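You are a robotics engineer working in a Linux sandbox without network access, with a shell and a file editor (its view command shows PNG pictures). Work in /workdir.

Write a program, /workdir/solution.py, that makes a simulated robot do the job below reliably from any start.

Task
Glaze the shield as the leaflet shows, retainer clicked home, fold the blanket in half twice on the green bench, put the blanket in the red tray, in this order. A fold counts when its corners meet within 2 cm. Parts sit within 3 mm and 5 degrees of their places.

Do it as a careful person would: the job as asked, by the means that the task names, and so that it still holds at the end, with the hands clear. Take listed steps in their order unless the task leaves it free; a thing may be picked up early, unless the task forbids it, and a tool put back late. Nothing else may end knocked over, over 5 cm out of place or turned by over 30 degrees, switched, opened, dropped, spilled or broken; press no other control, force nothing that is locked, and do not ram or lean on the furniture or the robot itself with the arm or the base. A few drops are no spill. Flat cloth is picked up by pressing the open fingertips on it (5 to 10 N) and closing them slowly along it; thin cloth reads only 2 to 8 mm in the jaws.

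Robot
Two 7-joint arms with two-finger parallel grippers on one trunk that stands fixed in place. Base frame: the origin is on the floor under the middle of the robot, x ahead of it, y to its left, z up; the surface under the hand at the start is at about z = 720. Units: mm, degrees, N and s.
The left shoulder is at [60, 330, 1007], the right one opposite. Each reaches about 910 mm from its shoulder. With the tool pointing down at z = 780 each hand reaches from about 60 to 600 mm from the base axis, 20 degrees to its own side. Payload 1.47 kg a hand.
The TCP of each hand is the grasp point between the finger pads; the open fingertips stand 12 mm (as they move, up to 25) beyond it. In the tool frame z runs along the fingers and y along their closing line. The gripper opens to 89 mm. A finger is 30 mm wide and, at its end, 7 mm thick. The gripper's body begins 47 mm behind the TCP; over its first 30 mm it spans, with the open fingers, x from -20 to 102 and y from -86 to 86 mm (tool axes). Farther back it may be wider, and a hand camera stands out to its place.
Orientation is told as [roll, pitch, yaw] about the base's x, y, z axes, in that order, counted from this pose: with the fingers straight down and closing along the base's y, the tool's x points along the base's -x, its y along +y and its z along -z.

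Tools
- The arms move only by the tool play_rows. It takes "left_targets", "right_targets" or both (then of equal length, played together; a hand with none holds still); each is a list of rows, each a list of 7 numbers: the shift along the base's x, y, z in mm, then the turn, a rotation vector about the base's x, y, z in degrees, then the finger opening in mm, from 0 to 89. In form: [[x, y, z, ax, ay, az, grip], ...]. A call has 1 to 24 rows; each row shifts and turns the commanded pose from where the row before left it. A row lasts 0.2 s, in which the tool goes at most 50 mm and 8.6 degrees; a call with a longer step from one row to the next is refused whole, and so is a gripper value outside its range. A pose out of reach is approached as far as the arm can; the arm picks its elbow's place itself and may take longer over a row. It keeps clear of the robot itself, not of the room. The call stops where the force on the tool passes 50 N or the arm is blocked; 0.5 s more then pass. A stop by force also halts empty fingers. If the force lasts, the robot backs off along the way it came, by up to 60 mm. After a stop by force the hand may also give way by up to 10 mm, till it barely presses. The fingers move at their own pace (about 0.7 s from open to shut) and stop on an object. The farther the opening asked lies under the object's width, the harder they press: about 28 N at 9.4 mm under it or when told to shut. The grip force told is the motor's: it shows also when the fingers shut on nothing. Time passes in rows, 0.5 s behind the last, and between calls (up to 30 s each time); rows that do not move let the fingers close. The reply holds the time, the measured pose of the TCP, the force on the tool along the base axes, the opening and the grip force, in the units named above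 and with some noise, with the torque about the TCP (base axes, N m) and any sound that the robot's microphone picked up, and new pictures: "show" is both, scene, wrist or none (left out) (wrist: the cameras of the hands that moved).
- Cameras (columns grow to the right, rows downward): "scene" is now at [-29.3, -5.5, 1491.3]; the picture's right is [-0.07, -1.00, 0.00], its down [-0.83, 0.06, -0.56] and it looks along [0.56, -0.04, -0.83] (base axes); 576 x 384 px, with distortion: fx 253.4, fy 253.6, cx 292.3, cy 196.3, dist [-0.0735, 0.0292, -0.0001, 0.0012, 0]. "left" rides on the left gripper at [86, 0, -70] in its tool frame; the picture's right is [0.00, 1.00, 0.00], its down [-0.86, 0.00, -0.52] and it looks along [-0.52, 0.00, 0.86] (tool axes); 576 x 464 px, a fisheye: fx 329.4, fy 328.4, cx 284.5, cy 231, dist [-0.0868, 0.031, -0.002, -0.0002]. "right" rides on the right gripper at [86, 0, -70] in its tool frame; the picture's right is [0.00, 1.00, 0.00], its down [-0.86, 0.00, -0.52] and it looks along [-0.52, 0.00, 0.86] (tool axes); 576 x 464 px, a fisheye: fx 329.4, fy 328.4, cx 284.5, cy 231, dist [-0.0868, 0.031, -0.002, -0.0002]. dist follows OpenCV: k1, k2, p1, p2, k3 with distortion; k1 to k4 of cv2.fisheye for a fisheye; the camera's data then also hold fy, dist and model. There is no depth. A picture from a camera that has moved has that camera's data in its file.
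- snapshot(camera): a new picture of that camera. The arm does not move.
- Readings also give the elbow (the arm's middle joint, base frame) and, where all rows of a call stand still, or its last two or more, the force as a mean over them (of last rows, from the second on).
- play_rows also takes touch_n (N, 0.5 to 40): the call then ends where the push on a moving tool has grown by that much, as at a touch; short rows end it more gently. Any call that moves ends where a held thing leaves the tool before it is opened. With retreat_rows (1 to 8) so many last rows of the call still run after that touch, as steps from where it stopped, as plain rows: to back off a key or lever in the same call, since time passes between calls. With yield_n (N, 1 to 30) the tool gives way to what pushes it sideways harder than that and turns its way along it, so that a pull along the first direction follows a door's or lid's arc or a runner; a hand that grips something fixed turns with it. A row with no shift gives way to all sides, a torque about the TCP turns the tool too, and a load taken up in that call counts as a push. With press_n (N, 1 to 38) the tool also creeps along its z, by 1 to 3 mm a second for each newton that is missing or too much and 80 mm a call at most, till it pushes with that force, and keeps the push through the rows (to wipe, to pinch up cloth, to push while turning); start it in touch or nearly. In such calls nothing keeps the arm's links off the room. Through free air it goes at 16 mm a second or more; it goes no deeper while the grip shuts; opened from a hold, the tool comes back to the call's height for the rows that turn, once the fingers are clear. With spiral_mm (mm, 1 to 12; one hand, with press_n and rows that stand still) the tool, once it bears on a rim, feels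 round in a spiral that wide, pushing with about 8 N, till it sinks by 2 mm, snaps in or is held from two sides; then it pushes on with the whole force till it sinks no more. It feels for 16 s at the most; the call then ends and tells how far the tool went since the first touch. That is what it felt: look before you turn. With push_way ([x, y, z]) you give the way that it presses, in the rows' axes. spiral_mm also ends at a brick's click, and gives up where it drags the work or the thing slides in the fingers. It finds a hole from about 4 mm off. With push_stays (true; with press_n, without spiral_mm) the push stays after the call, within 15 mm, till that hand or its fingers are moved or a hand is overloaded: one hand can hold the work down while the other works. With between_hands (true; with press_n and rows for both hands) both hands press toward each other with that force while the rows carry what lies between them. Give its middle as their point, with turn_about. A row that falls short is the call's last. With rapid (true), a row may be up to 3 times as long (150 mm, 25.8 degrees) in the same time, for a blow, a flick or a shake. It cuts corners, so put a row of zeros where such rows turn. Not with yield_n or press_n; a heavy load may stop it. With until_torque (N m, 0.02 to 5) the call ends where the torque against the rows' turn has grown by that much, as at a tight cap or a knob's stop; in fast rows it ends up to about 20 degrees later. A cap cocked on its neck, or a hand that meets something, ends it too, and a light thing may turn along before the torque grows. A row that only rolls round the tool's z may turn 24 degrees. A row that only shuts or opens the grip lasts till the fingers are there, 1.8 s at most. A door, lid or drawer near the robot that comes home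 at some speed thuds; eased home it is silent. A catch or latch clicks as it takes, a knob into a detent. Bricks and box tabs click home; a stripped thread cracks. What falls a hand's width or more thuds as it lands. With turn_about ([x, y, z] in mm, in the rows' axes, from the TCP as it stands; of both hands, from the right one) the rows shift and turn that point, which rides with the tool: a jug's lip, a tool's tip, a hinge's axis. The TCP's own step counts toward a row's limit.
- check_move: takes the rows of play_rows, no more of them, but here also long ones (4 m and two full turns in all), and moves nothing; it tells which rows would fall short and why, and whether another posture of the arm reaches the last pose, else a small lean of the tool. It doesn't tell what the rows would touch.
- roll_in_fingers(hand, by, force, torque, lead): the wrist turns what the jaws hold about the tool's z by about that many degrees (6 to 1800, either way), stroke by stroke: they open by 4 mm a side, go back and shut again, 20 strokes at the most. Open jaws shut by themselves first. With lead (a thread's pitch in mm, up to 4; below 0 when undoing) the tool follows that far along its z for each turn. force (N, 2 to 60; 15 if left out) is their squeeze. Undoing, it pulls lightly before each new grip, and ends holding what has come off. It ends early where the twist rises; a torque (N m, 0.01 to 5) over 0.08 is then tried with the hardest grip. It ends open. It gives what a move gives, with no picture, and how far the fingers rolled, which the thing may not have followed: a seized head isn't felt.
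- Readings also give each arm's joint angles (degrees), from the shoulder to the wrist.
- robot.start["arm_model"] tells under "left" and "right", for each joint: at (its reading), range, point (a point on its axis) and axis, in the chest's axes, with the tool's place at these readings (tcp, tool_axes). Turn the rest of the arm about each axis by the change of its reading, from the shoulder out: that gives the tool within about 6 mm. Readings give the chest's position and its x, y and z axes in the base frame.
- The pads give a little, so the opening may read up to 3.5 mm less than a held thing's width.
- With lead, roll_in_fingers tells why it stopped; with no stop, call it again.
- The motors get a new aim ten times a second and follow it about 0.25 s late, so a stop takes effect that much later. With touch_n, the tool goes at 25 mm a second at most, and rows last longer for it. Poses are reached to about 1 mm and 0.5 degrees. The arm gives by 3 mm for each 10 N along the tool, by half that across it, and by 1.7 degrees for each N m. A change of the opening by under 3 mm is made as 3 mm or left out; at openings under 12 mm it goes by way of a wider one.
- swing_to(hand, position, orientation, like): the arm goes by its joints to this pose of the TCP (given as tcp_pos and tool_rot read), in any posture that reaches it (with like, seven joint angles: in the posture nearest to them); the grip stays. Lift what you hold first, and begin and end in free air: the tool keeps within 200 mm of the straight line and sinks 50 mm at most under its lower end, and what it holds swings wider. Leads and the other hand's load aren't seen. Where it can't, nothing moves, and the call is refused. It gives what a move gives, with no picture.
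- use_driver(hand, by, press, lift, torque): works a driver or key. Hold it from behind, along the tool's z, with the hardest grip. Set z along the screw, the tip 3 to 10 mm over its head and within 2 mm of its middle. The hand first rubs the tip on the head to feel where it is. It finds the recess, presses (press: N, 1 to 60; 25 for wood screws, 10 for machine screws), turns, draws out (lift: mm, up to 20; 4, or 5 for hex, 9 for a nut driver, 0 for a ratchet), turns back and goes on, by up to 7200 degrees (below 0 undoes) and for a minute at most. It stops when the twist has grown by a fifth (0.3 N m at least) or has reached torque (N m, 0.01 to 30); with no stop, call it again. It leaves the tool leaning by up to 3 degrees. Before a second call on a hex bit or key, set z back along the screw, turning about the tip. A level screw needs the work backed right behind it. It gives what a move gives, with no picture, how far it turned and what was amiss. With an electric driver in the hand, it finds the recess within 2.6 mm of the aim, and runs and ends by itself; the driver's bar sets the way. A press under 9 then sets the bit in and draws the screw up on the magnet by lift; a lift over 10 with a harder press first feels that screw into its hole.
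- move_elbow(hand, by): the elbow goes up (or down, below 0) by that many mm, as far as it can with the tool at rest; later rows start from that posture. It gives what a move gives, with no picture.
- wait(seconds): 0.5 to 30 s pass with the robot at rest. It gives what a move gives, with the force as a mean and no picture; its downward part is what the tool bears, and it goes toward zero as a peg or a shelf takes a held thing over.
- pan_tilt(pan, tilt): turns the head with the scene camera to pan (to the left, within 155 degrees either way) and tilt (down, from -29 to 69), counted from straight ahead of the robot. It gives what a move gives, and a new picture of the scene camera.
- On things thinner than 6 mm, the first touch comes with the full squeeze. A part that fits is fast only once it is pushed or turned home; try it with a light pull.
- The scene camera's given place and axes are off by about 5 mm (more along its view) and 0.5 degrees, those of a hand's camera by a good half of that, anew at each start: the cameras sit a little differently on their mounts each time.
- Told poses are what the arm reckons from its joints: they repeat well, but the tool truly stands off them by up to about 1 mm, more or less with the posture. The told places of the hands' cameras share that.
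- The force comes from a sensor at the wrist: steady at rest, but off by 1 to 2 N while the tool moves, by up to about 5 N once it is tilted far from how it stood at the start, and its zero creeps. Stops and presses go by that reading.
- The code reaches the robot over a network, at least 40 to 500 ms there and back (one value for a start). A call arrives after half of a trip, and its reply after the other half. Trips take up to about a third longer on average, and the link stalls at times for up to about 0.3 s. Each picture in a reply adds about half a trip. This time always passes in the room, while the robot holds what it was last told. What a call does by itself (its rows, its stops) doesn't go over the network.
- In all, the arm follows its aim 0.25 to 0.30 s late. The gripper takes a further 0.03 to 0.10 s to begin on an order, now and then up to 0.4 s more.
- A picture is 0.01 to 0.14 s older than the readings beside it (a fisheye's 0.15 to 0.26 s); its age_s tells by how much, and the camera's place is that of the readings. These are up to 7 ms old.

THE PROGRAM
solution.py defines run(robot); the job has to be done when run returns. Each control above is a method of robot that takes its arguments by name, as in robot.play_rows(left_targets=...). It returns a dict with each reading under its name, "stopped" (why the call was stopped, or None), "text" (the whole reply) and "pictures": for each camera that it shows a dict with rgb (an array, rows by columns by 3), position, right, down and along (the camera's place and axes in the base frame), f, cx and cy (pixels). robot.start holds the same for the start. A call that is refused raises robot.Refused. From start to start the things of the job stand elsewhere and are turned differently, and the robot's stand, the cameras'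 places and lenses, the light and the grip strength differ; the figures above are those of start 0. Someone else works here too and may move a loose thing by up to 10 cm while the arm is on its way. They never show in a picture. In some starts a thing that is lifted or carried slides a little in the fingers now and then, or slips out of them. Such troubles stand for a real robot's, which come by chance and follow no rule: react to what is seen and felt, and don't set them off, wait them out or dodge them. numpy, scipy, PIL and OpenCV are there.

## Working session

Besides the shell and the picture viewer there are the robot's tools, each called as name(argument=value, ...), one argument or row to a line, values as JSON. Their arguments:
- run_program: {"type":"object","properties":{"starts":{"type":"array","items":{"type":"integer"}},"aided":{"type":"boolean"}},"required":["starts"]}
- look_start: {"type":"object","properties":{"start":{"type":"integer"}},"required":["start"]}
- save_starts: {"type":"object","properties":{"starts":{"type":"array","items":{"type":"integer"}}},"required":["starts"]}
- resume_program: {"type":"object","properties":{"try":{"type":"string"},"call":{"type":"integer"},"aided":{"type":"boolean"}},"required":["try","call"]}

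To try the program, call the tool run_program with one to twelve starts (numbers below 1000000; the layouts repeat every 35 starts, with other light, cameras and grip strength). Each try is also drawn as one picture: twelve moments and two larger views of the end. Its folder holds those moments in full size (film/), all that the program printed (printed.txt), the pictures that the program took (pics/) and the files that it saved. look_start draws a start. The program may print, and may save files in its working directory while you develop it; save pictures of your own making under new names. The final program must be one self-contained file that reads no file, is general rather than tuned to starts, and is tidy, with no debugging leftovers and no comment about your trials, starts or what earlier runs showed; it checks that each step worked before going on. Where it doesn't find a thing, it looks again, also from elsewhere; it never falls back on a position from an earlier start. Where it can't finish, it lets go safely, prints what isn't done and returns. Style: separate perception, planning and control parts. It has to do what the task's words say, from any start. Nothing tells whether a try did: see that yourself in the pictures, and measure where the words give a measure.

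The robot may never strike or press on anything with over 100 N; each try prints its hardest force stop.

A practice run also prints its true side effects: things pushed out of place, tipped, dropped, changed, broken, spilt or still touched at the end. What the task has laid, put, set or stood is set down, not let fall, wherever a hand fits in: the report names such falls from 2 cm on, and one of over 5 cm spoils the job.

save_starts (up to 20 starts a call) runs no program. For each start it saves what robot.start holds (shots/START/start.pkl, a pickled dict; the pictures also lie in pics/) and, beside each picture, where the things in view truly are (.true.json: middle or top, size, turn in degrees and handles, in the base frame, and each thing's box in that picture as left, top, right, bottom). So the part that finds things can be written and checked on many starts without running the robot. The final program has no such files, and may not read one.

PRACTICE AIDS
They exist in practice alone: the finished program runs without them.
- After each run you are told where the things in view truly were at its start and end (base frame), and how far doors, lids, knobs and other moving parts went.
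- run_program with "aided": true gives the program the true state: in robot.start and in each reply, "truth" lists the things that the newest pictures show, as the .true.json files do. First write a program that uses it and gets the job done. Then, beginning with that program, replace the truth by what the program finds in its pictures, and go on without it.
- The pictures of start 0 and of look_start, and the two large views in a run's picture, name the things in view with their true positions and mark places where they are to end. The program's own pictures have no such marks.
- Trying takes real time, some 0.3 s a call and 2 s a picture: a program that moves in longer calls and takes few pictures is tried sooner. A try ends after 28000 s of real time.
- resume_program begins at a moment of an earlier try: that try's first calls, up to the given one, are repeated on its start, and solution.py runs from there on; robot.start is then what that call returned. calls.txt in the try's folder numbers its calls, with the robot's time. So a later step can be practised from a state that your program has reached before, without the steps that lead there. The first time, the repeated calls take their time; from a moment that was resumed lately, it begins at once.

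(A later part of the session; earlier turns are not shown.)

```bash
cd /workdir; cat src/j_fold.py; cat src/x_16.py; cat src/x_a.py; cat src/dev.py
```

```text
class Folder:
    """Spreads the blanket, folds it twice and lays it in the tray."""

    TURNS = 12
    UNTWIST = 1
    SECOND = 56
    PRESS = 10
    BACK = 30

    def __init__(self, hands):
        self.hands, self.layout = hands, None
        self.random = np.random.default_rng(0)

    def spy(self, *a):
        pass

    def holding(self, *hands):
        return all(0.9 < self.hands.width(hand) < 25 and self.hands.grip[hand] < 1 for hand in hands or HANDS)

    def overview(self, place, hand=None, height=455.0):
        """A picture from high above the bench, by the camera of the nearer hand if none is named."""
        if hand is None:
            hand = "left" if place[1] > 0 else "right"
            if self.layout is not None:
                self.park(OTHER[hand])
        place = at(np.add(place, (86, 0)), BENCH_Z + height)
        yaw = SIDE[hand] * max(0, SIDE[hand] * bearing(hand, place) + 20)
        return self.hands.travel(hand, reaching(hand, place, yaw), grip=PINCH_OPENING, look=True)

    def find_layout(self):
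        for place in ((290, 0), (240, -200), (240, 150)):
            self.layout = find_layout(self.overview(place))
            if self.layout is not None:
                self.layout = find_layout(self.overview(self.layout.place(10))) or self.layout
                note("layout", self.layout)
                return
        raise Trouble("the bench's edge and the tray were not found")

    def park(self, hand):
        pose = Pose(at(self.layout.place(110, 340 * SIDE[hand]), BENCH_Z + 230), 90 * SIDE[hand])
        if np.linalg.norm(self.hands.pose(hand).p - pose.p) > 10:
            self.hands.travel(hand, pose, grip=PINCH_OPENING)

    def survey(self, depth=40.0, height=455.0):
        for aside in (0, -200, 200):
            view = self.overview(self.layout.place(depth, aside), height=height)
            outline = Outline(view, Grid(self.layout.place(230, aside), (290, 380), 1.5), self.layout)
            if outline.area > 8000:
                self.spy("survey", outline)
                return outline
        raise Trouble("the blanket was not found")

    def look_at(self, hand, place, yaw, height=150.0, half=110.0):
        view = self.hands.look_from(hand, looking_at(hand, at(place, BENCH_Z), height, yaw, slant=0.25),
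                                    grip=PINCH_OPENING)
        return Outline(view, Grid(place, half, half / 110), self.layout)

    def together(self, *steps, **options):
        """Takes both hands through these pairs of poses; tells whether both still hold the blanket."""
        stopped = self.hands.follow({hand: [step[hand] for step in steps] for hand in HANDS}, **options)
        note("together", stopped and stopped[:70], [self.hands.width(h) for h in HANDS])
        return self.holding()

    def approach(self, poses, grip):
        """Brings the empty hands to these poses over the blanket, the higher one last."""
        for hand in sorted(poses, key=lambda hand: self.hands.pose(hand).p[2], reverse=True):
            self.hands.travel(hand, poses[hand], grip=grip)

    def pinch(self, hand, grip, yaw, tries=3):
        """Looks at a place on the rim and pinches it up; tells whether that worked."""
        for attempt in range(tries):
            grip = self.look_at(hand, grip.xy + 8 * grip.inward, yaw).grip_near(grip)
            if grip is None:
                break
            yaw += wrap(heading(grip.inward) + 90 - yaw, 180)
            if self.close_on({hand: pinch_pose(hand, grip, yaw, 4 * attempt)}):
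                return True
        return False

    def close_on(self, poses, lift=28):
        """Lowers the open hands on the cloth and pinches it up; tells whether all of them hold it."""
        hands = self.hands
        hands.follow({hand: [pose.shifted(dz=70), pose.shifted(dz=16)] for hand, pose in poses.items()},
                     grips=dict.fromkeys(poses, PINCH_OPENING), step=35)
        if all(np.linalg.norm(hands.pose(hand).p - pose.shifted(dz=16).p) < 12 for hand, pose in poses.items()):
            self.gather(poses, PINCH_OPENING, lift)
        missed = [hand for hand in poses if not self.holding(hand) or hands.width(hand) < 1.4]
        if missed:
            self.let_go(*missed)
        return not missed

    def gather(self, poses, opening, lift, press=7):
        """Presses the open fingertips on the cloth and closes them slowly along it."""
        hands = self.hands
        hands.follow({hand: [pose.shifted(dz=-8)] for hand, pose in poses.items()}, step=5, touch_n=3)
        widths = [opening] * 4 * (len(poses) - 1) + [*np.linspace(opening, 0, 4)[1:]]
        leaning = any(np.linalg.norm(pose.lean) > 5 for pose in poses.values())
        hands.play({hand: [[0] * 6 + [width] for width in widths] for hand in poses}, press_n=press,
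                   **({"push_way": [0, 0, -1]} if leaning else {}))
        hands.follow({hand: [hands.pose(hand).shifted(dz=lift)] for hand in poses}, step=15)
        note("pinch", [(hand, pose.p.round().tolist(), pose.lean.round().tolist(), hands.width(hand)) for hand, pose in poses.items()])

    def let_go(self, *hands, opening=PINCH_OPENING):
        self.hands.set_grip(dict.fromkeys(hands, opening), rate=opening / 2 + 1, rest=0)
        ways = {}
        for hand in hands:
            pose = self.hands.pose(hand)
            back = pose.shifted(*(-45 * pose.axes[:, 2]))
            tips = self.hands.tips(hand) + back.p - pose.p
            ways[hand] = [back, reaching(hand, at(tips, max(tips[2], BENCH_Z + 130)), pose.yaw,
                                         pose.lean * (len(hands) > 1))]
        self.hands.follow(ways)

    def free_hands(self):
        """Opens the hands that are shut on nothing; returns those that hold the blanket."""
        for hand in HANDS:
            if not self.holding(hand) and self.hands.grip[hand] < 1:
                self.let_go(hand)
        return [hand for hand in HANDS if self.holding(hand)]

    def take_tip(self, dice):
        choice = choose_tip(self.survey(10), self.layout, dice)
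        if choice is not None:
            hand, grip = choice
            self.park(OTHER[hand])
            self.pinch(hand, grip, closing_yaw(hand, grip, HANG_YAWS[hand]))

    def draw_out(self, holder):
        """Lifts the blanket by one hand and draws it out on the bench; returns the end that trails."""
        hands, free, side = self.hands, OTHER[holder], SIDE[holder]
        self.park(free)
        way = [(self.layout.place(200, -90 * side), 230), (self.layout.place(190, -140 * side), 420),
               (self.layout.place(190, 190 * side), 140)]
        hands.go(holder, *(reaching(holder, at(place, BENCH_Z + height), 90 * side) for place, height in way))
        if not self.holding(holder):
            return None
        outline = self.look_at(free, self.layout.place(190, -90 * side), -90 * side, 240, 200)
        return choose_far_tip(free, outline, self.layout, hands.tips(holder))

    def hang(self, height, yaws, lean, reach):
        """Lifts the blanket clear of the bench and draws it taut; returns the hands' distance, or None."""
        hands, goal = self.hands, self.layout.place(130)
        tips = {hand: hands.tips(hand) for hand in HANDS}
        line, centre = (tips["left"] - tips["right"])[:2], (tips["left"] + tips["right"])[:2] / 2
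        span, start = max(np.linalg.norm(line) - 8, 170), {hand: hands.pose(hand).yaw for hand in HANDS}
        steps = [pair_poses(centre + share * (goal - centre), rise * height, span,
                            {hand: start[hand] + share * (yaws[hand] - start[hand]) for hand in HANDS},
                            lean * (1 + share) / 2, heading(line) + share * wrap(90 - heading(line)))
                 for share, rise in ((0.15, 0.4), (0.55, 0.75), (1.0, 1.0))]
        if not (self.together(*steps) and self.together(pair_poses(goal, height, min(span + reach, 440), yaws, lean),
                                                         step=5, touch_n=3)):
            return None
        span = np.linalg.norm(hands.tips("left") - hands.tips("right"))
        note("stretched", span)
        return span - 8

    def sway(self, span, yaws, *way, **options):
        """Takes the hanging blanket along a way given as depth on the bench, height and inward lean."""
        return self.together(*(pair_poses(self.layout.place(depth), height, span, yaws, lean)
                               for depth, height, lean in way), **options)

    def spread(self):
        """Goes from corner to corner of the blanket till a whole edge trails; returns that end."""
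        hands, draped = self.hands, False
        for turn in range(self.TURNS):
            self.spy("turn")
            holders = self.free_hands()
            if not holders:
                self.take_tip(lambda: self.random.uniform(0, 8 * turn))
                draped = False
                continue
            holder, free, grip = holders[0], OTHER[holders[0]], None
            if draped:
                view = self.overview(self.layout.place(20, 60 * SIDE[free]), free, 370)
                outline = Outline(view, Grid(self.layout.place(200), (250, 300), 1.25), self.layout)
                end = outline.end(180)
                grip = choose_neighbour(free, outline, self.layout, hands.tips(holder))
                self.spy("survey", outline, [] if grip is None else [grip])
                note("end", width_of(end))
                if is_whole(end, self.layout):
                    self.let_go(holder)
                    return end
            yaws = {**HANG_YAWS, holder: HANG_YAWS[holder] * (1 if grip is None or not self.UNTWIST else 3)}
            keeper, grip = (holder, self.draw_out(holder)) if grip is None else (free, grip)
            draped = False
            if grip is not None and self.pinch(free, grip, closing_yaw(free, grip, HANG_YAWS[free])):
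                span = self.hang(390, yaws, 30, 130)
                draped = span and self.sway(span, yaws, (-55, 390, 30), (-55, 240, 30), (60, 180, 30), (345, 120, 25),
                                            (375, 30, 12))
                if draped:
                    self.let_go(OTHER[keeper])
        raise Trouble("the blanket could not be spread")

    def take_sides(self, grips):
        """Pinches up a ridge on both side edges at once."""
        for _ in range(2):
            poses = {hand: pinch_pose(hand, grips[hand], closing_yaw(hand, grips[hand], HANG_YAWS[hand]))
                     for hand in HANDS if not self.holding(hand)}
            self.approach({hand: pose.shifted(dz=110) for hand, pose in poses.items()}, PINCH_OPENING)
            if self.close_on(poses):
                return True
        return False

    def sweep(self, end, hold=5):
        """Lays down the tips of an end's corners, which a pinch may have left standing."""
        paths = {hand: sweep_path(hand, end) for hand in HANDS}
        self.approach({hand: path[0].shifted(dz=30) for hand, path in paths.items()}, 0.0)
        self.hands.follow(paths, step=22, rest=hold)
        self.hands.follow({hand: [path[-1].shifted(dz=75)] for hand, path in paths.items()})
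        self.spy("swept")

    def pull(self, place, shift):
        """Slides the blanket along under the shut fingertips of the nearer hand."""
        hands, hand = self.hands, "left" if place[1] > 0 else "right"
        yaw = 180 * SIDE[hand]
        goal = reaching(hand, at(place + shift, BENCH_Z + 4), yaw)
        pose = goal.shifted(*-shift)
        self.park(OTHER[hand])
        hands.travel(hand, pose.shifted(dz=90), grip=0.0)
        hands.go(hand, pose.shifted(dz=16))
        hands.go(hand, pose.shifted(dz=-10), step=5, touch_n=3)
        hands.go(hand, hands.pose(hand).shifted(*shift), step=14, press_n=5)
        hands.go(hand, hands.pose(hand).shifted(dz=90))

    def lay_open(self, end):
        """Hangs the blanket up by its near end and lays it down towards the robot, the hem over the bench's edge."""
        span = self.take_sides(side_grips(end, HEM)) and self.hang(350, HANG_YAWS, 6, 40)
        if not (span and self.sway(span, HANG_YAWS, (300, 350, 6), (345, 330, 6), (150, 170, 6), (-12, 52, 0),
                                   (-12, 10, 0))):
            return
        self.let_go(*HANDS)
        far = self.survey().end(0)
        if far is not None:
            self.sweep(far)
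        self.pull(self.layout.place(225), np.array([102.0, 0.0]))
        near = self.survey().end(180)
        if near is not None:
            self.sweep(near)

    def turn_over(self, end):
        """Hangs the blanket up by its near end and draws it over the bench's edge, the other side up."""
        span = self.take_sides(side_grips(end, HEM)) and self.hang(350, HANG_YAWS, 6, 40)
        if span and self.sway(span, HANG_YAWS, (-55, 350, 6), (-55, 220, 6), (60, 160, 6), (310, 100, 6), (345, 15, 0)):
            self.let_go(*HANDS)

    def flatten(self):
        """Lays the blanket out with all four corners showing; returns the middles of its sides."""
        end, laid = None, False
        for _ in range(8):
            self.spy("turn")
            if not is_whole(end, self.layout):
                end, laid = self.spread(), False
            (self.turn_over if laid else self.lay_open)(end)
            end, laid = None, not laid
            if not self.free_hands():
                outline = self.survey()
                grips, end = middle_grips(outline), outline.end(180)
                if grips is not None:
                    return grips
        raise Trouble("the blanket could not be laid flat")

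    def first_fold(self, grips):
        """Lifts the blanket by the middles of its sides and draws both halves over the bench's edge."""
        span = self.take_sides(grips) and self.hang(225, HANG_YAWS, 4, 40)
        if span and self.sway(span, HANG_YAWS, (-55, 225, 4), (-55, 140, 4), (40, 100, 4), (190, 50, 0), (205, 10, 0)):
            self.spy("placed")
            self.let_go(*HANDS)

    def second_fold(self, strip):
        """Lifts the strip by the middles of its long edges and lays both halves down sideways."""
        hands, layout = self.hands, self.layout
        angle, span = wrap(heading(strip.axis) - 90, 180), strip.size[1] - 38
        poses = tandem_poses(strip.centre, 0, span, angle, PINCH_OPENING)
        self.park("right")
        hands.travel("left", poses["left"].shifted(dz=110), grip=PINCH_OPENING)
        hands.travel("right", poses["right"].shifted(-40, 0, 110), grip=PINCH_OPENING)
        if not self.close_on(poses, lift=12):
            return None
        self.spy("gripped")
        length = BLANKET / 2 - 12
        for opening in (self.SECOND, 36, 30):
            hands.set_grip(dict.fromkeys(HANDS, opening), rate=20, rest=0)
            self.gather(poses, opening, 12, self.PRESS)
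            length -= 0.44 * (opening - 6)
            self.spy("gripped")
            if 4.2 < hands.width("right") < 8.5:
                break
        depth = min(225, 572 - layout.front)
        start = min(190, 270 - layout.middle)
        if not self.together(tandem_poses(strip.centre, 100, span, angle),
                             tandem_poses(layout.place(depth, start), length + 30, span), step=35):
            return None
        self.spy("lifted")
        way = ((start - 12, length + 3, 0), (start - 80, length - 20, 0), (start - 150, length - 65, 0),
               (-85, 48, 0.3), (-128, 22, 0.7), (-130, 11, 1))
        if not self.together(*(tandem_poses(layout.place(depth, aside), height, span, back=back * self.BACK)
                               for aside, height, back in way), step=30):
            return None
        self.spy("placed")
        crease = (hands.tips("left") + hands.tips("right"))[:2] / 2
        self.let_go(*HANDS, opening=20)
        return crease

    def stow(self, packet, crease):
        """Takes the folded blanket by its spine and draws it into the tray."""
        hands = self.hands
        self.park("left")
        grid, red = find_tray(hands.look_from("right", looking_at("right", at(self.layout.tray, BENCH_Z), 380, -90, slant=0.2)),
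                              BENCH_Z + 35)
        tray = enclose(grid, red)
        note("tray", tray)
        axis = towards(90 + wrap(heading(packet.axis), 90))
        spine = Grip(packet.centre - axis * packet.size[int(abs(packet.axis @ axis) < 0.7)] / 2, axis, "edge")
        yaw = closing_yaw("right", spine, -180)
        spine = self.look_at("right", spine.xy, yaw).grip_near(spine, 30) or spine
        depth = (crease - spine.xy) @ axis
        depth = depth + 5 if -5 < depth < 60 else 30
        hinge, opening = Grip(spine.xy + depth * axis, axis, "edge"), max(depth + 16, 36)
        note("scoop", depth, hinge.xy)
        hands.go("right", *(scoop_pose(hinge, yaw, BENCH_Z + height, opening, 3) for height in (75, 20)), grip=opening, step=35)
        hands.go("right", scoop_pose(hinge, yaw, BENCH_Z - 3, opening, 3), step=5, touch_n=2)
        top = hands.tips("right")[2] + opening / 2 * np.sin(np.radians(3))
        widths = np.r_[np.arange(opening, 6, -5), 5]
        poses = [scoop_pose(hinge, yaw, top, w, min(18, np.degrees(np.arcsin(np.clip((top - BENCH_Z - 1) / (w + 7), 0.05, 1)))))
                 for w in widths]
        rows = [hands._rows(a, b, 1, w)[0] for a, b, w in zip(poses, poses[1:], widths)]
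        hands.play({"right": rows + [[0] * 7] * 3})
        note("scooped", top, hands.width("right"))
        self.spy("gripped")
        if not self.holding("right"):
            self.let_go("right")
            return False
        path = towing_path(hinge, yaw, tray)
        hands.go("right", *path[:3], step=22)
        self.spy("lifted")
        hands.go("right", *path[3:], step=22)
        self.spy("placed")
        self.let_go("right", opening=24)
        return True

_mg = middle_grips
def middle_grips(outline):
    g = _mg(outline)
    near, far = outline.end(180), outline.end(0)
    if g is None and near is not None and far is not None and time.time() - T0 > 1000:
        L = [width_of(near), width_of(far), *(np.linalg.norm(far.corners[h] - near.corners[h]) for h in HANDS)]
        if np.abs(np.array(L) - BLANKET).max() < 15:
            note('LENIENT'); g = {hand: grip._replace(xy=(near.corners[hand] + far.corners[hand]) / 2) for hand, grip in side_grips(near, BLANKET / 2).items()}
    return g
class Ironer(DevFolder):
    def sweep(s, end, hold=5):
        Folder.sweep(s, end, hold); r = s.hands.robot
        def up(): return any(c[2] > 730 and min(np.linalg.norm(c[:2] - e) for e in end.corners.values()) < 60 for c in r.corners())
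        for hold in (0, 0, 22):
            if not up(): break
            note('IRON', hold); Folder.sweep(s, end, hold)
def experiment(robot):
    H = begin(robot)
    clear_retainer(robot, H); F = Ironer(H); F.LIMIT = 1800; F.UNTWIST = START % 2
    F.SECOND = (56, 44)[START // 2 % 2]; F.BACK = (30, 15, 40)[START % 3]; note('VAR', F.SECOND, F.BACK); F.find_layout()
    F.first_fold(F.flatten())
    o = F.survey(30, 380)
    if not is_folded(o, BLANKET, 45) or time.time() - T0 > 2400: return
    crease = F.second_fold(o.patch)
    if F.free_hands() or crease is None: return
    o = F.survey(60, 380); note('TOP', robot.get('blanket')[0]['top_z'], robot.get('blanket')[0]['corners'])
    if time.time() - T0 < 2700:
        F.stow(o.patch, crease); F.look_at('right', F.layout.tray, -90, 250); F.spy('end')
run = guarded(experiment)

def parts(robot): return [(u['name'][:6], u['centre'], u['yaw'], u['tilt']) for n in ('cover lens', 'filter lens', 'lens retainer', 'hand shield') for u in robot.get(n)]
def draw(o, marks=(), truth=()):
    im = o.top.astype(np.uint8)[::-1, ::-1, ::-1].copy(); H, W = im.shape[:2]
    def px(p): c = o.grid.cell(p); return (int(W - 1 - c[1] + .5), int(H - 1 - c[0] + .5))
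    for p, s in zip(o.rim, o.seen):
        if not s: cv2.circle(im, px(p), 0, (0, 0, 255), 1)
    for m in marks: cv2.circle(im, px(m), 6, (255, 0, 255), 2)
    for k, m in enumerate(truth): cv2.putText(im, str(k), (px(m)[0] - 4, px(m)[1] + 4), 0, 0.45, (0, 255, 255), 1)
    for w in (0, 180):
        e = o.end(w) if o.area > 8000 else None
        for h in (HANDS if e else ()): cv2.drawMarker(im, px(e.corners[h]), (0, 255, 0), cv2.MARKER_CROSS, 12, 1)
    for v in o.vertices:
        cv2.line(im, px(v.xy), px(v.xy + v.inward * 15), (255, 255, 0), 1)
        q = px(v.xy); cv2.putText(im, '%d/%d %d %d' % (v.angle, v.blunt, *v.runs), (min(max(q[0] - 40, 0), im.shape[1] - 110), max(q[1] - 8, 10)), 0, 0.38, (255, 255, 255), 1)
    return im
def gaps(c):
    c = np.array(c)[:, :2]; return [int(np.linalg.norm(c[a] - c[b])) for a, b in ((0, 1), (1, 2), (2, 3), (3, 0), (0, 2), (1, 3))]
class DevFolder(Folder):
    LIMIT = 1e9
    def spy(s, what, o=None, grips=()):
        r = s.hands.robot
        if what == 'turn':
            if time.time() - T0 > s.LIMIT: raise Trouble('time')
            return
        if what in ('placed', 'lifted', 'tent', 'gripped'): s.hands.play({h: [[0] * 6 + [s.hands.grip[h]]] for h in HANDS}, show='both')
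        try: c = r.corners()
        except Exception: c = np.zeros((0, 3))
        note('##', what, 'call', r.n, 't', s.hands.reply['time_s'], 'w', int(time.time() - T0), c.astype(int).tolist(), gaps(c) if len(c) else '', *([s.hands.tips(h).round() for h in HANDS] if what in ('placed', 'lifted') else [o.patch.size, round(o.patch.fill, 2)] if what == 'survey' and o.area > 300 else []))
        if what == 'survey':
            os.makedirs('o', exist_ok=True); cv2.imwrite('o/%03d.png' % r.n, draw(o, [g.xy for g in grips], c))
def begin(robot):
    H = Hands(robot); note('S', robot.shield())
    H.swing('right', Pose([380, -400, 1100], -90)); H.swing('left', Pose([480, 330, 1100], 180))
    return H
def glazing(robot, H, G=None):
    G = G or Glazier(H)
    try: G.glaze()
    finally:
        G.look_at(G.pocket.centre, 100, 90); note('END', parts(robot), H.reply['time_s'])
def clear_retainer(robot, H):
    t = robot.get('lens retainer')[0]; c = np.array(t['centre']); y = workable_yaw('left', c, t['yaw'], 180); S = robot.shield()
    H.hurry('left', Pose(at(c, 830), y), grip=75); H.go('left', Pose(at(c, 748), y)); H.set_grip({'left': 38})
    g = S + (-280, 190); H.go('left', Pose(at(c, 830), y), Pose(at(g, 830), 180), Pose(at(g, 750), 180)); H.set_grip({'left': 65}); H.hurry('left', Pose(at(g, 950), 180))

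# ---- development aids
import os, time, traceback, pickle
np.set_printoptions(precision=1, suppress=True, linewidth=220)
T0 = time.time()
try: START = int(os.getcwd().split('start')[-1].split('_')[0])
except Exception: START = -1
def note(*a):
    with open('log.txt', 'a') as f: print(*[('%.2f' % v if isinstance(v, (float, np.floating)) else v) for v in a], file=f)
class Spy:
    def __init__(s, robot): s._r = robot; s.start = robot.start; s.Refused = robot.Refused; s.n = 0; s.truth = robot.start.get('truth', []); s.t = robot.start['time_s']; s.seen = {}; s.keep(s.truth); s.nv = 0
    def keep(s, tr):
        for n in {t['name'] for t in tr}: s.seen[n] = [t for t in tr if t['name'] == n]
    def __getattr__(s, name):
        def call(**k):
            t0 = time.time(); r = getattr(s._r, name)(**k); s.n += 1
            if 'truth' in r: s.truth = r['truth']; s.keep(s.truth)
            hs = [h for h in HANDS if h + '_targets' in k or k.get('hand') == h]
            line = '#%d %s %s t=%s w=%.0f(+%.0f)' % (s.n, name, {a: b for a, b in k.items() if not a.endswith('targets') and a not in ('position', 'orientation', 'like')}, r.get('time_s'), time.time() - T0, time.time() - t0)
            for h in hs:
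                if h + '_tcp_pos' in r:
                    line += '\n    %s n=%d p%s r%s F%s w%s/%s q%s' % (h[0], len(k.get(h + '_targets', [])), r[h + '_tcp_pos'], r[h + '_tool_rot'], r[h + '_force'], r[h + '_grip_width'], r[h + '_gripper_force'], np.round(r[h + '_joint angles']).astype(int))
            if r.get('stopped'): line += '\n    STOP ' + r['stopped'][:200]
            extra = [l for l in r.get('text', '').split('\n') if l and not l.startswith(('left_', 'right_', 'chest', 'head', 'time_s', 'left joints', 'right joints', 'stopped'))]
            if extra: line += '\n    TEXT ' + ' | '.join(extra)[:400]
            for t in r.get('truth', []):
                if t['name'] == 'blanket' and getattr(s, 'cl', None) != t['own_corners']:
                    s.cl = t['own_corners']; line += '\n    cloth %s %s %s' % (np.array(t['own_corners']).astype(int).tolist(), t['lies_open'], t['top_z'])
            with open('calls.log', 'a') as f: print(line, file=f)
            for c, p in r.get('pictures', {}).items():
                s.nv += 1
                d = {a: (np.asarray(b).tolist()) for a, b in p.items() if a != 'rgb'}
                d['truth'] = r.get('truth'); d['reading'] = {a: b for a, b in r.items() if a.startswith(('left_', 'right_'))}
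                os.makedirs('v', exist_ok=True)
                import json; json.dump(d, open('v/%03d_%s.json' % (s.n, c), 'w')); cv2.imwrite('v/%03d_%s.png' % (s.n, c), np.asarray(p['rgb'])[..., ::-1])
            return r
        return call
    def get(s, name): return s.seen.get(name, [])
    def corners(s): return np.array(s.get('blanket')[0]['own_corners'])
    def shield(s):
        t = s.get('blanket tray')[0]['top']; return np.array([t[0] + 96, t[1] + 725.])
def guarded(fn):
    def run(robot):
        try: fn(Spy(robot))
        except BaseException: note('CRASH', traceback.format_exc())
    return run
```

```bash
cd /workdir; cat src/a_head.py src/h_hands.py src/f_reach.py
```

```text
import copy
import itertools
from collections import namedtuple

import cv2
import numpy as np
from scipy import ndimage, optimize
from scipy.spatial.transform import Rotation

BENCH_Z = 720.0
HANDS = ("left", "right")
SIDE = {"left": 1, "right": -1}
OTHER = {"left": "right", "right": "left"}


class Trouble(Exception):
    """A step that did not work and cannot be put right."""


def note(*words):
    pass


# ---------------------------------------------------------------- geometry

def unit(v):
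    v = np.asarray(v, float)
    return v / max(np.linalg.norm(v), 1e-9)


def heading(v):
    return float(np.degrees(np.arctan2(v[1], v[0])))


def towards(degrees):
    return np.array([np.cos(np.radians(degrees)), np.sin(np.radians(degrees))])


def across(v):
    return np.array([-v[1], v[0]])


def wrap(angle, period=360.0):
    return (angle + period / 2) % period - period / 2


def at(xy, z):
    return np.array([xy[0], xy[1], z], float)


def turn(rotvec):
    return Rotation.from_rotvec(rotvec, degrees=True).as_matrix()


TOOL_DOWN = np.diag([-1.0, 1.0, -1.0])


class Pose(namedtuple("Pose", "p yaw lean")):
    """A TCP place, the turn about the fingers (not wrapped) and the fingers' lean from straight down."""

    def __new__(cls, p, yaw, lean=(0.0, 0.0)):
        return super().__new__(cls, np.array(p, float), float(yaw), np.array(lean, float))

    @classmethod
    def of(cls, p, axes, near_yaw):
        lean = unit(axes[:2, 2]) * np.degrees(np.arccos(np.clip(-axes[2, 2], -1, 1)))
        yaw = heading((turn([-lean[1], lean[0], 0]) @ axes @ TOOL_DOWN)[:, 0])
        return cls(p, near_yaw + wrap(yaw - near_yaw), lean)

    @property
    def axes(self):
        return turn([self.lean[1], -self.lean[0], 0]) @ turn([0, 0, self.yaw]) @ TOOL_DOWN

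    def shifted(self, dx=0.0, dy=0.0, dz=0.0):
        return Pose(self.p + [dx, dy, dz], self.yaw, self.lean)

    def with_z(self, z):
        return Pose(at(self.p, z), self.yaw, self.lean)

    def blend(self, other, share):
        return Pose(*(a + (b - a) * share for a, b in zip(self, other)))



class Box(namedtuple("Box", "centre axes size")):
    """A rigid part: its middle, its axes as columns (along, across, up) and its measures."""

    @classmethod
    def level(cls, centre, yaw, size):
        return cls(np.array(centre, float), turn([0, 0, yaw]), np.array(size, float))

    @property
    def yaw(self):
        return heading(self.axes[:, 0])

    @property
    def tilt(self):
        return float(np.degrees(np.arccos(np.clip(self.axes[2, 2], -1, 1))))

    def point(self, local):
        return self.centre + np.asarray(local, float) @ self.axes.T

    def local(self, point):
        return (np.asarray(point, float) - self.centre) @ self.axes

    def changed(self, change):
        """Shifted (mm) and turned (degrees) along its own axes."""
        return Box(self.point(change[:3]), self.axes @ turn(change[3:]), self.size)

    def facing(self, yaw):
        """The same box, its long axis counted the way that lies nearer to this yaw."""
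        return self if abs(wrap(self.yaw - yaw)) <= 90 else self.changed([0, 0, 0, 0, 0, 180])


# ----------------------------------------------------------------- control

class Hands:
    """Moves the arms by absolute poses and keeps the newest readings."""

    def __init__(self, robot):
        self.robot, self.reply = robot, robot.start
        self.grip = {hand: float(np.clip(self.width(hand), 0, 89)) for hand in HANDS}
        self.mounts, self.sounds = {}, []

    def width(self, hand):
        return float(self.reply[hand + "_grip_width"])

    def force(self, hand):
        return np.array(self.reply[hand + "_force"], float)

    def pose(self, hand):
        p = np.array(self.reply[hand + "_tcp_pos"], float)
        axes = Rotation.from_euler("xyz", self.reply[hand + "_tool_rot"], degrees=True).as_matrix() @ TOOL_DOWN
        return Pose.of(p, axes, middle_yaw(hand, p) + SIDE[hand] * self.reply[hand + "_joint angles"][6])

    def play(self, rows, **options):
        self.reply = self.robot.play_rows(**{hand + "_targets": [[float(v) for v in row] for row in rows[hand]]
                                             for hand in rows}, **options)
        for hand in rows:
            self.grip[hand] = float(rows[hand][-1][6])
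        if self.reply.get("heard"):
            self.sounds.append(str(self.reply["heard"]))
        return self.reply["stopped"]

    def follow(self, ways, step=45.0, twist=8.4, grips=None, rest=0, show=None, **options):
        """Takes the hands together through their lists of poses; returns why it stopped, if it did."""
        grips = {**self.grip, **(grips or {})}
        now = {hand: self.pose(hand) for hand in ways}
        rows = {hand: [] for hand in ways}
        for goals in zip(*ways.values()):
            goals = dict(zip(ways, goals))
            count = int(np.ceil(max(max(np.linalg.norm(goals[h].p - now[h].p) / step,
                                        np.hypot(goals[h].yaw - now[h].yaw,
                                                 np.linalg.norm(goals[h].lean - now[h].lean)) / twist,
                                        0.5) for h in ways)))
            while True:
                leg = {h: self._rows(now[h], goals[h], count, grips[h]) for h in ways}
                if max(np.linalg.norm(row[3:6]) for h in ways for row in leg[h]) <= twist + 0.1:
                    break
                count += 1
            for hand in ways:
                rows[hand] += leg[hand]
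            now = goals
        for hand in ways:
            rows[hand] += [[0] * 6 + [grips[hand]]] * rest
        for first in range(0, len(rows[hand]), 24):
            if show and first + 24 >= len(rows[hand]):
                options["show"] = show
            stopped = self.play({h: rows[h][first:first + 24] for h in ways}, **options)
            if stopped:
                return stopped
        return None

    @staticmethod
    def _rows(start, goal, count, grip):
        poses = [start.blend(goal, k / count) for k in range(count + 1)]
        return [[*(b.p - a.p), *Rotation.from_matrix(b.axes @ a.axes.T).as_rotvec(degrees=True), grip]
                for a, b in zip(poses, poses[1:])]

    def go(self, hand, *poses, grip=None, **options):
        return self.follow({hand: poses}, grips=None if grip is None else {hand: grip}, **options)

    def hurry(self, hand, *poses, **options):
        """A quicker move for an empty hand in free air."""
        return self.go(hand, *poses, step=75.0, twist=20.0, rapid=True, **options)

    def swing(self, hand, pose):
        """Goes to a pose with the elbow up and the last joint on the side that the pose's yaw asks for."""
        like = [-SIDE[hand] * bearing(hand, pose.p), 10, 0, 110, 0, 60,
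                SIDE[hand] * (pose.yaw - middle_yaw(hand, pose.p))]
        angles = Rotation.from_matrix(pose.axes @ TOOL_DOWN).as_euler("xyz", degrees=True)
        self.reply = self.robot.swing_to(hand=hand, position=[float(v) for v in pose.p],
                                         orientation=[float(v) for v in angles], like=[float(v) for v in like])

    def travel(self, hand, pose, grip=None, look=False):
        """A long move of an empty hand, which also brings an elbow that has wandered back up."""
        if abs(self.reply[hand + "_joint angles"][2]) > 35:
            try:
                self.swing(hand, pose)
            except self.robot.Refused:
                pass
        return self.look_from(hand, pose, grip=grip) if look else self.hurry(hand, pose, grip=grip)

    def tips(self, hand):
        pose = self.pose(hand)
        return pose.p + tip_reach(self.width(hand)) * pose.axes[:, 2]

    def set_grip(self, grips, rate=100.0, rest=1, **options):
        count = int(np.ceil(max(abs(grips[h] - self.grip[h]) for h in grips) / rate)) or 1
        return self.play({h: [[0] * 6 + [g] for g in [*np.linspace(self.grip[h], grips[h], count + 1)[1:]]
                              + [grips[h]] * rest] for h in grips}, **options)

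    def rest(self, hand, rows=2, **options):
        return self.play({hand: [[0] * 6 + [self.grip[hand]]] * rows}, **options)

    def view(self, hand):
        """The picture of the hand's camera, placed by the tool's pose and the camera's mount."""
        if hand not in self.reply.get("pictures", {}):
            self.rest(hand, show="wrist")
        view, pose = View(self.reply["pictures"][hand]), self.pose(hand)
        offset, axes = self.mounts.setdefault(hand, ((view.origin - pose.p) @ pose.axes, view.axes @ pose.axes))
        view.origin, view.axes = pose.p + pose.axes @ offset, axes @ pose.axes.T
        return view

    def remount(self, hand, change):
        offset, axes = self.mounts[hand]
        self.mounts[hand] = offset + change[:3] @ axes, turn(change[3:]) @ axes

    def look_from(self, hand, *poses, grip=None):
        """Takes an empty hand there and looks."""
        self.hurry(hand, *poses, grip=grip, rest=3, show="wrist")
        return self.view(hand)

    def scene(self):
        return View(self.robot.snapshot(camera="scene")["pictures"]["scene"])


# ---------------------------------------------------------------- planning

def shoulder(hand):
    return np.array([60.0, 330.0 * SIDE[hand], 1007.0])


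def bearing(hand, p):
    return heading(np.asarray(p[:2]) - shoulder(hand)[:2])


def within_reach(hand, pose):
    """Whether the wrist stays near enough to the shoulder to leave the elbow some bend."""
    way = pose.axes[:, 2]
    out = pose.p - 247 * way - shoulder(hand)
    return np.hypot(out @ way, np.linalg.norm(np.cross(out, way)) - 76) < 636


def tip_reach(opening):
    """How far the fingertips stand beyond the TCP."""
    return float(np.interp(opening, [0, 15, 30, 50, 70, 89], [24.3, 24.8, 24.7, 22.6, 18.6, 12.0]))


def reaching(hand, tips, yaw, lean=(0.0, 0.0), way=None, opening=0.0):
    """The pose with the fingertips at this place, leaning along `way` as much more as the arm's reach asks."""
    way = towards(bearing(hand, tips)) if way is None else way
    for extra in range(0, 62, 2):
        pose = Pose(tips, yaw, np.array(lean) + extra * way)
        pose = pose.shifted(*(-tip_reach(opening) * pose.axes[:, 2]))
        if within_reach(hand, pose):
            break
    return pose


def middle_yaw(hand, p):
    """The yaw at which the last joint stands in the middle of its range."""
    return bearing(hand, p) + 180 * SIDE[hand]


def workable_yaw(hand, p, yaw, near, period=180.0, room=155.0):
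    """Of the yaws that grip alike, the nearest one that the last joint can reach."""
    middle = middle_yaw(hand, p)
    options = middle + wrap(yaw - middle, period) + period * np.arange(-2, 3)
    return float(min(options, key=lambda v: abs(v - near) + 100 * max(0, abs(v - middle) - room)))


def looking_at(hand, target, height, yaw, aside=0.0, slant=0.4):
    """The pose, `height` above a point, from which the hand's camera sees it well clear of the fingers."""
    place = target[:2] + towards(yaw) * (86 - slant * (height + 70)) + towards(yaw + 90) * aside
    return reaching(hand, at(place, target[2] + height - tip_reach(0)), yaw)
```

```bash
cd /workdir; cat src/d_outline.py
```

```text
Vertex = namedtuple("Vertex", "xy inward angle blunt runs index")
Grip = namedtuple("Grip", "xy inward kind")
End = namedtuple("End", "corners sides cuts")
Patch = namedtuple("Patch", "centre axis size fill")


class Layout(namedtuple("Layout", "front left right tray")):
    """The bench's front edge, the bounds of the free strip of bench, and where the tray stands."""

    @property
    def middle(self):
        return (self.left + self.right) / 2

    def place(self, depth, aside=0.0):
        return np.array([self.front + depth, self.middle + aside])


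def opened(mask, radius):
    return cv2.morphologyEx(mask.astype(np.uint8), cv2.MORPH_OPEN, disc(radius)) > 0


def enclose(grid, mask):
    """The smallest rectangle round a mask: its middle, its longer axis, its measures and how full it is."""
    centre, size, angle = cv2.minAreaRect(grid.xy[mask].astype(np.float32))
    size = np.array(size) + grid.step
    return Patch(np.array(centre), towards(angle + 90 * (size[1] > size[0])), np.sort(size)[::-1],
                 mask.sum() * grid.step ** 2 / size.prod())


def find_tray(view, z):
    grid = Grid(view.origin[:2] + (150, 0), (400, 700), 3.0)
    red = largest_blob(opened(colour_classes(view.top(grid, z))["red"], 1))
    return grid, red if red.sum() * grid.step ** 2 > 9000 else None


def find_layout(view):
    grid, tray = find_tray(view, BENCH_Z)
    classes = colour_classes(view.top(grid, BENCH_Z))
    bench = opened(classes["bench"], 2)
    columns = np.flatnonzero(bench.sum(0) > 30)
    first = bench.argmax(0)[columns]
    shown = view.top(grid, BENCH_Z).max(-1)[np.maximum(first - 6, 0), columns] > 12
    if tray is None or shown.sum() < 40:
        return None
    front, right = np.percentile(grid.xy[first[shown], 0, 0], 30), np.percentile(grid.xy[tray][:, 1], 99.5)
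    near = (grid.xy[..., 0] > front + 15) & (grid.xy[..., 0] < front + 420) & (grid.xy[..., 1] > right + 200)
    blanket = ndimage.binary_dilation(largest_blob(opened(classes["cloth"], 1)), disc(5))
    others = grid.xy[opened(classes["cloth"] | classes["mat"], 1) & near & ~blanket][:, 1]
    left = np.percentile(others, 1) if len(others) > 60 else right + 465
    return Layout(front, np.clip(left, right + 380, right + 520), right, enclose(grid, tray).centre)


class Outline:
    """The blanket's outline on the bench, with its corners and straight edges."""

    SPACING = 2.0

    def __init__(self, view, grid, layout, z=BENCH_Z + 2):
        self.grid, self.top = grid, view.top(grid, z)
        classes = colour_classes(self.top)
        x, y = np.moveaxis(grid.xy, -1, 0)
        lens_stand = (y > layout.left) & (x < layout.front + 150)
        self.mask = ndimage.binary_fill_holes(largest_blob(opened(classes["cloth"] & ~lens_stand, 2.0 / grid.step)))
        self.area = self.mask.sum() * grid.step ** 2
        self.rim, self.seen, self.vertices = np.zeros((0, 2)), np.zeros(0, bool), []
        if self.area > 300:
            self.centre = grid.xy[self.mask].mean(0)
            self._trace(classes["bench"] | classes["red"] | classes["mat"] | (x < layout.front))
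            self._find_vertices()

    def _trace(self, ground):
        contours = cv2.findContours(self.mask.astype(np.uint8), cv2.RETR_EXTERNAL, cv2.CHAIN_APPROX_NONE)[0]
        rim = ndimage.gaussian_filter1d(self.grid.place(max(contours, key=len)[:, 0, ::-1]), 1.0, axis=0, mode="wrap")
        if cv2.contourArea(rim.astype(np.float32), oriented=True) < 0:
            rim = rim[::-1]
        closed = np.vstack([rim, rim[:1]])
        length = np.r_[0, np.cumsum(np.linalg.norm(np.diff(closed, axis=0), axis=1))]
        marks = np.arange(0, length[-1], self.SPACING)
        self.rim = np.column_stack([np.interp(marks, length, closed[:, k]) for k in (0, 1)])
        gap = ndimage.distance_transform_edt(~ndimage.binary_opening(ground)) * self.grid.step
        self.seen = ndimage.map_coordinates(gap, self.grid.cell(self.rim).T, order=1) < 9

    def stretch(self, index, first, last):
        """Rim points from `first` to `last` mm beyond the rim point `index`."""
        steps = np.linspace(first, last, int(abs(last - first) / self.SPACING) + 1) / self.SPACING
        return self.rim[(index + np.round(steps).astype(int)) % len(self.rim)]

    def run(self, index, way, slack=7.0):
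        """How far the rim goes on straight from a rim point."""
        points = self.stretch(index, 0, way * min(420, len(self.rim) * self.SPACING / 2)) - self.rim[index]
        for count in range(8, len(points), 2):
            bow = np.abs(points[:count] @ across(unit(points[count]))).max()
            if bow > slack or not self.seen[(index + way * count) % len(self.rim)]:
                break
        return float(np.linalg.norm(points[min(count, len(points) - 1) - 2]))

    def _find_vertices(self):
        back, ahead = (np.roll(self.rim, way * 11, 0) - self.rim for way in (1, -1))
        bend = wrap(np.degrees(np.arctan2(ahead[:, 1], ahead[:, 0]) - np.arctan2(-back[:, 1], -back[:, 0])))
        peaks = (bend == ndimage.maximum_filter1d(bend, 25, mode="wrap")) & (bend > 28)
        for index in np.flatnonzero(peaks & (ndimage.uniform_filter1d(self.seen * 1.0, 17, mode="wrap") > 0.8)):
            lines = [fit_line(self.stretch(index, way * 8, way * 44)) for way in (-1, 1)]
            angle = (heading(lines[0][1]) - heading(lines[1][1])) % 360
            meet = cross_lines(*lines) if 30 < angle < 150 else self.rim[index]
            blunt = float(np.linalg.norm(meet - self.rim[index]))
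            self.vertices.append(Vertex(meet if blunt < 5 else self.rim[index],
                                        towards(heading(lines[1][1]) + angle / 2), angle, blunt,
                                        (self.run(index, -1), self.run(index, 1)), index))

    @property
    def corners(self):
        return [v for v in self.vertices if 68 < v.angle < 112 and v.blunt < 9]

    @property
    def patch(self):
        return enclose(self.grid, self.mask)

    def edge_grip(self, index, kind="edge"):
        middle, way = fit_line(self.stretch(index, -26, 26))
        return Grip(middle, across(way), kind)

    def grip_near(self, grip, scope=50.0):
        """The same place on the rim as this outline shows it, or None."""
        if grip.kind == "corner":
            near = [v for v in self.vertices
                    if np.linalg.norm(v.xy - grip.xy) < scope and v.inward @ grip.inward > 0.6 and v.angle < 150]
            if near:
                best = min(near, key=lambda v: np.linalg.norm(v.xy - grip.xy) + 0.5 * v.angle)
                return Grip(best.xy, best.inward, "corner")
        for index in np.argsort(np.linalg.norm(self.rim - grip.xy, axis=1)):
            if np.linalg.norm(self.rim[index] - grip.xy) > scope:
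                break
            if self.seen[index] and self.edge_grip(index).inward @ grip.inward > 0.5:
                return self.edge_grip(index)
        return None

    def end(self, way):
        """The straight edge that faces this way: where it meets the sides, how they run, what the corners lack."""
        def outermost(angle):
            depth = self.rim @ towards(angle)
            return np.flatnonzero(self.seen & (depth > np.percentile(depth, 96) - 7))

        angle = max(way + np.arange(-36, 37), key=lambda angle: len(outermost(angle)))
        on_edge = outermost(angle)
        if len(on_edge) * self.SPACING < 150:
            return None
        along = self.rim[on_edge] @ across(towards(angle))
        edge, found = fit_line(self.rim[on_edge[np.argsort(along)]]), []
        for index, step in ((on_edge[along.argmin()], -1), (on_edge[along.argmax()], 1)):
            beyond = self.stretch(index, 0, 400 * step)
            depth = np.maximum.accumulate((edge[0] - beyond) @ across(-edge[1]))
            points = beyond[(depth > 62) & (depth < 170)]
            if len(points) < 30:
                return None
            side = fit_line(points)
            if np.abs((points - side[0]) @ across(side[1])).max() > 7 or abs(side[1] @ edge[1]) > 0.3:
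                return None
            corner = cross_lines(edge, side)
            found.append((corner, side[1], np.linalg.norm(self.rim - corner, axis=1).min()))
        found.sort(key=lambda entry: -entry[0][1])
        return End(*(dict(zip(HANDS, column)) for column in zip(*found)))


def fit_line(points):
    """A point of the best line, and its direction from the first point to the last."""
    middle = points.mean(0)
    way = np.linalg.svd(points - middle, full_matrices=False)[2][0]
    return middle, way if way @ (points[-1] - points[0]) >= 0 else -way


def cross_lines(first, second):
    (p, u), (q, v) = first, second
    return p + u * ((q - p) @ across(v)) / (u @ across(v))
```

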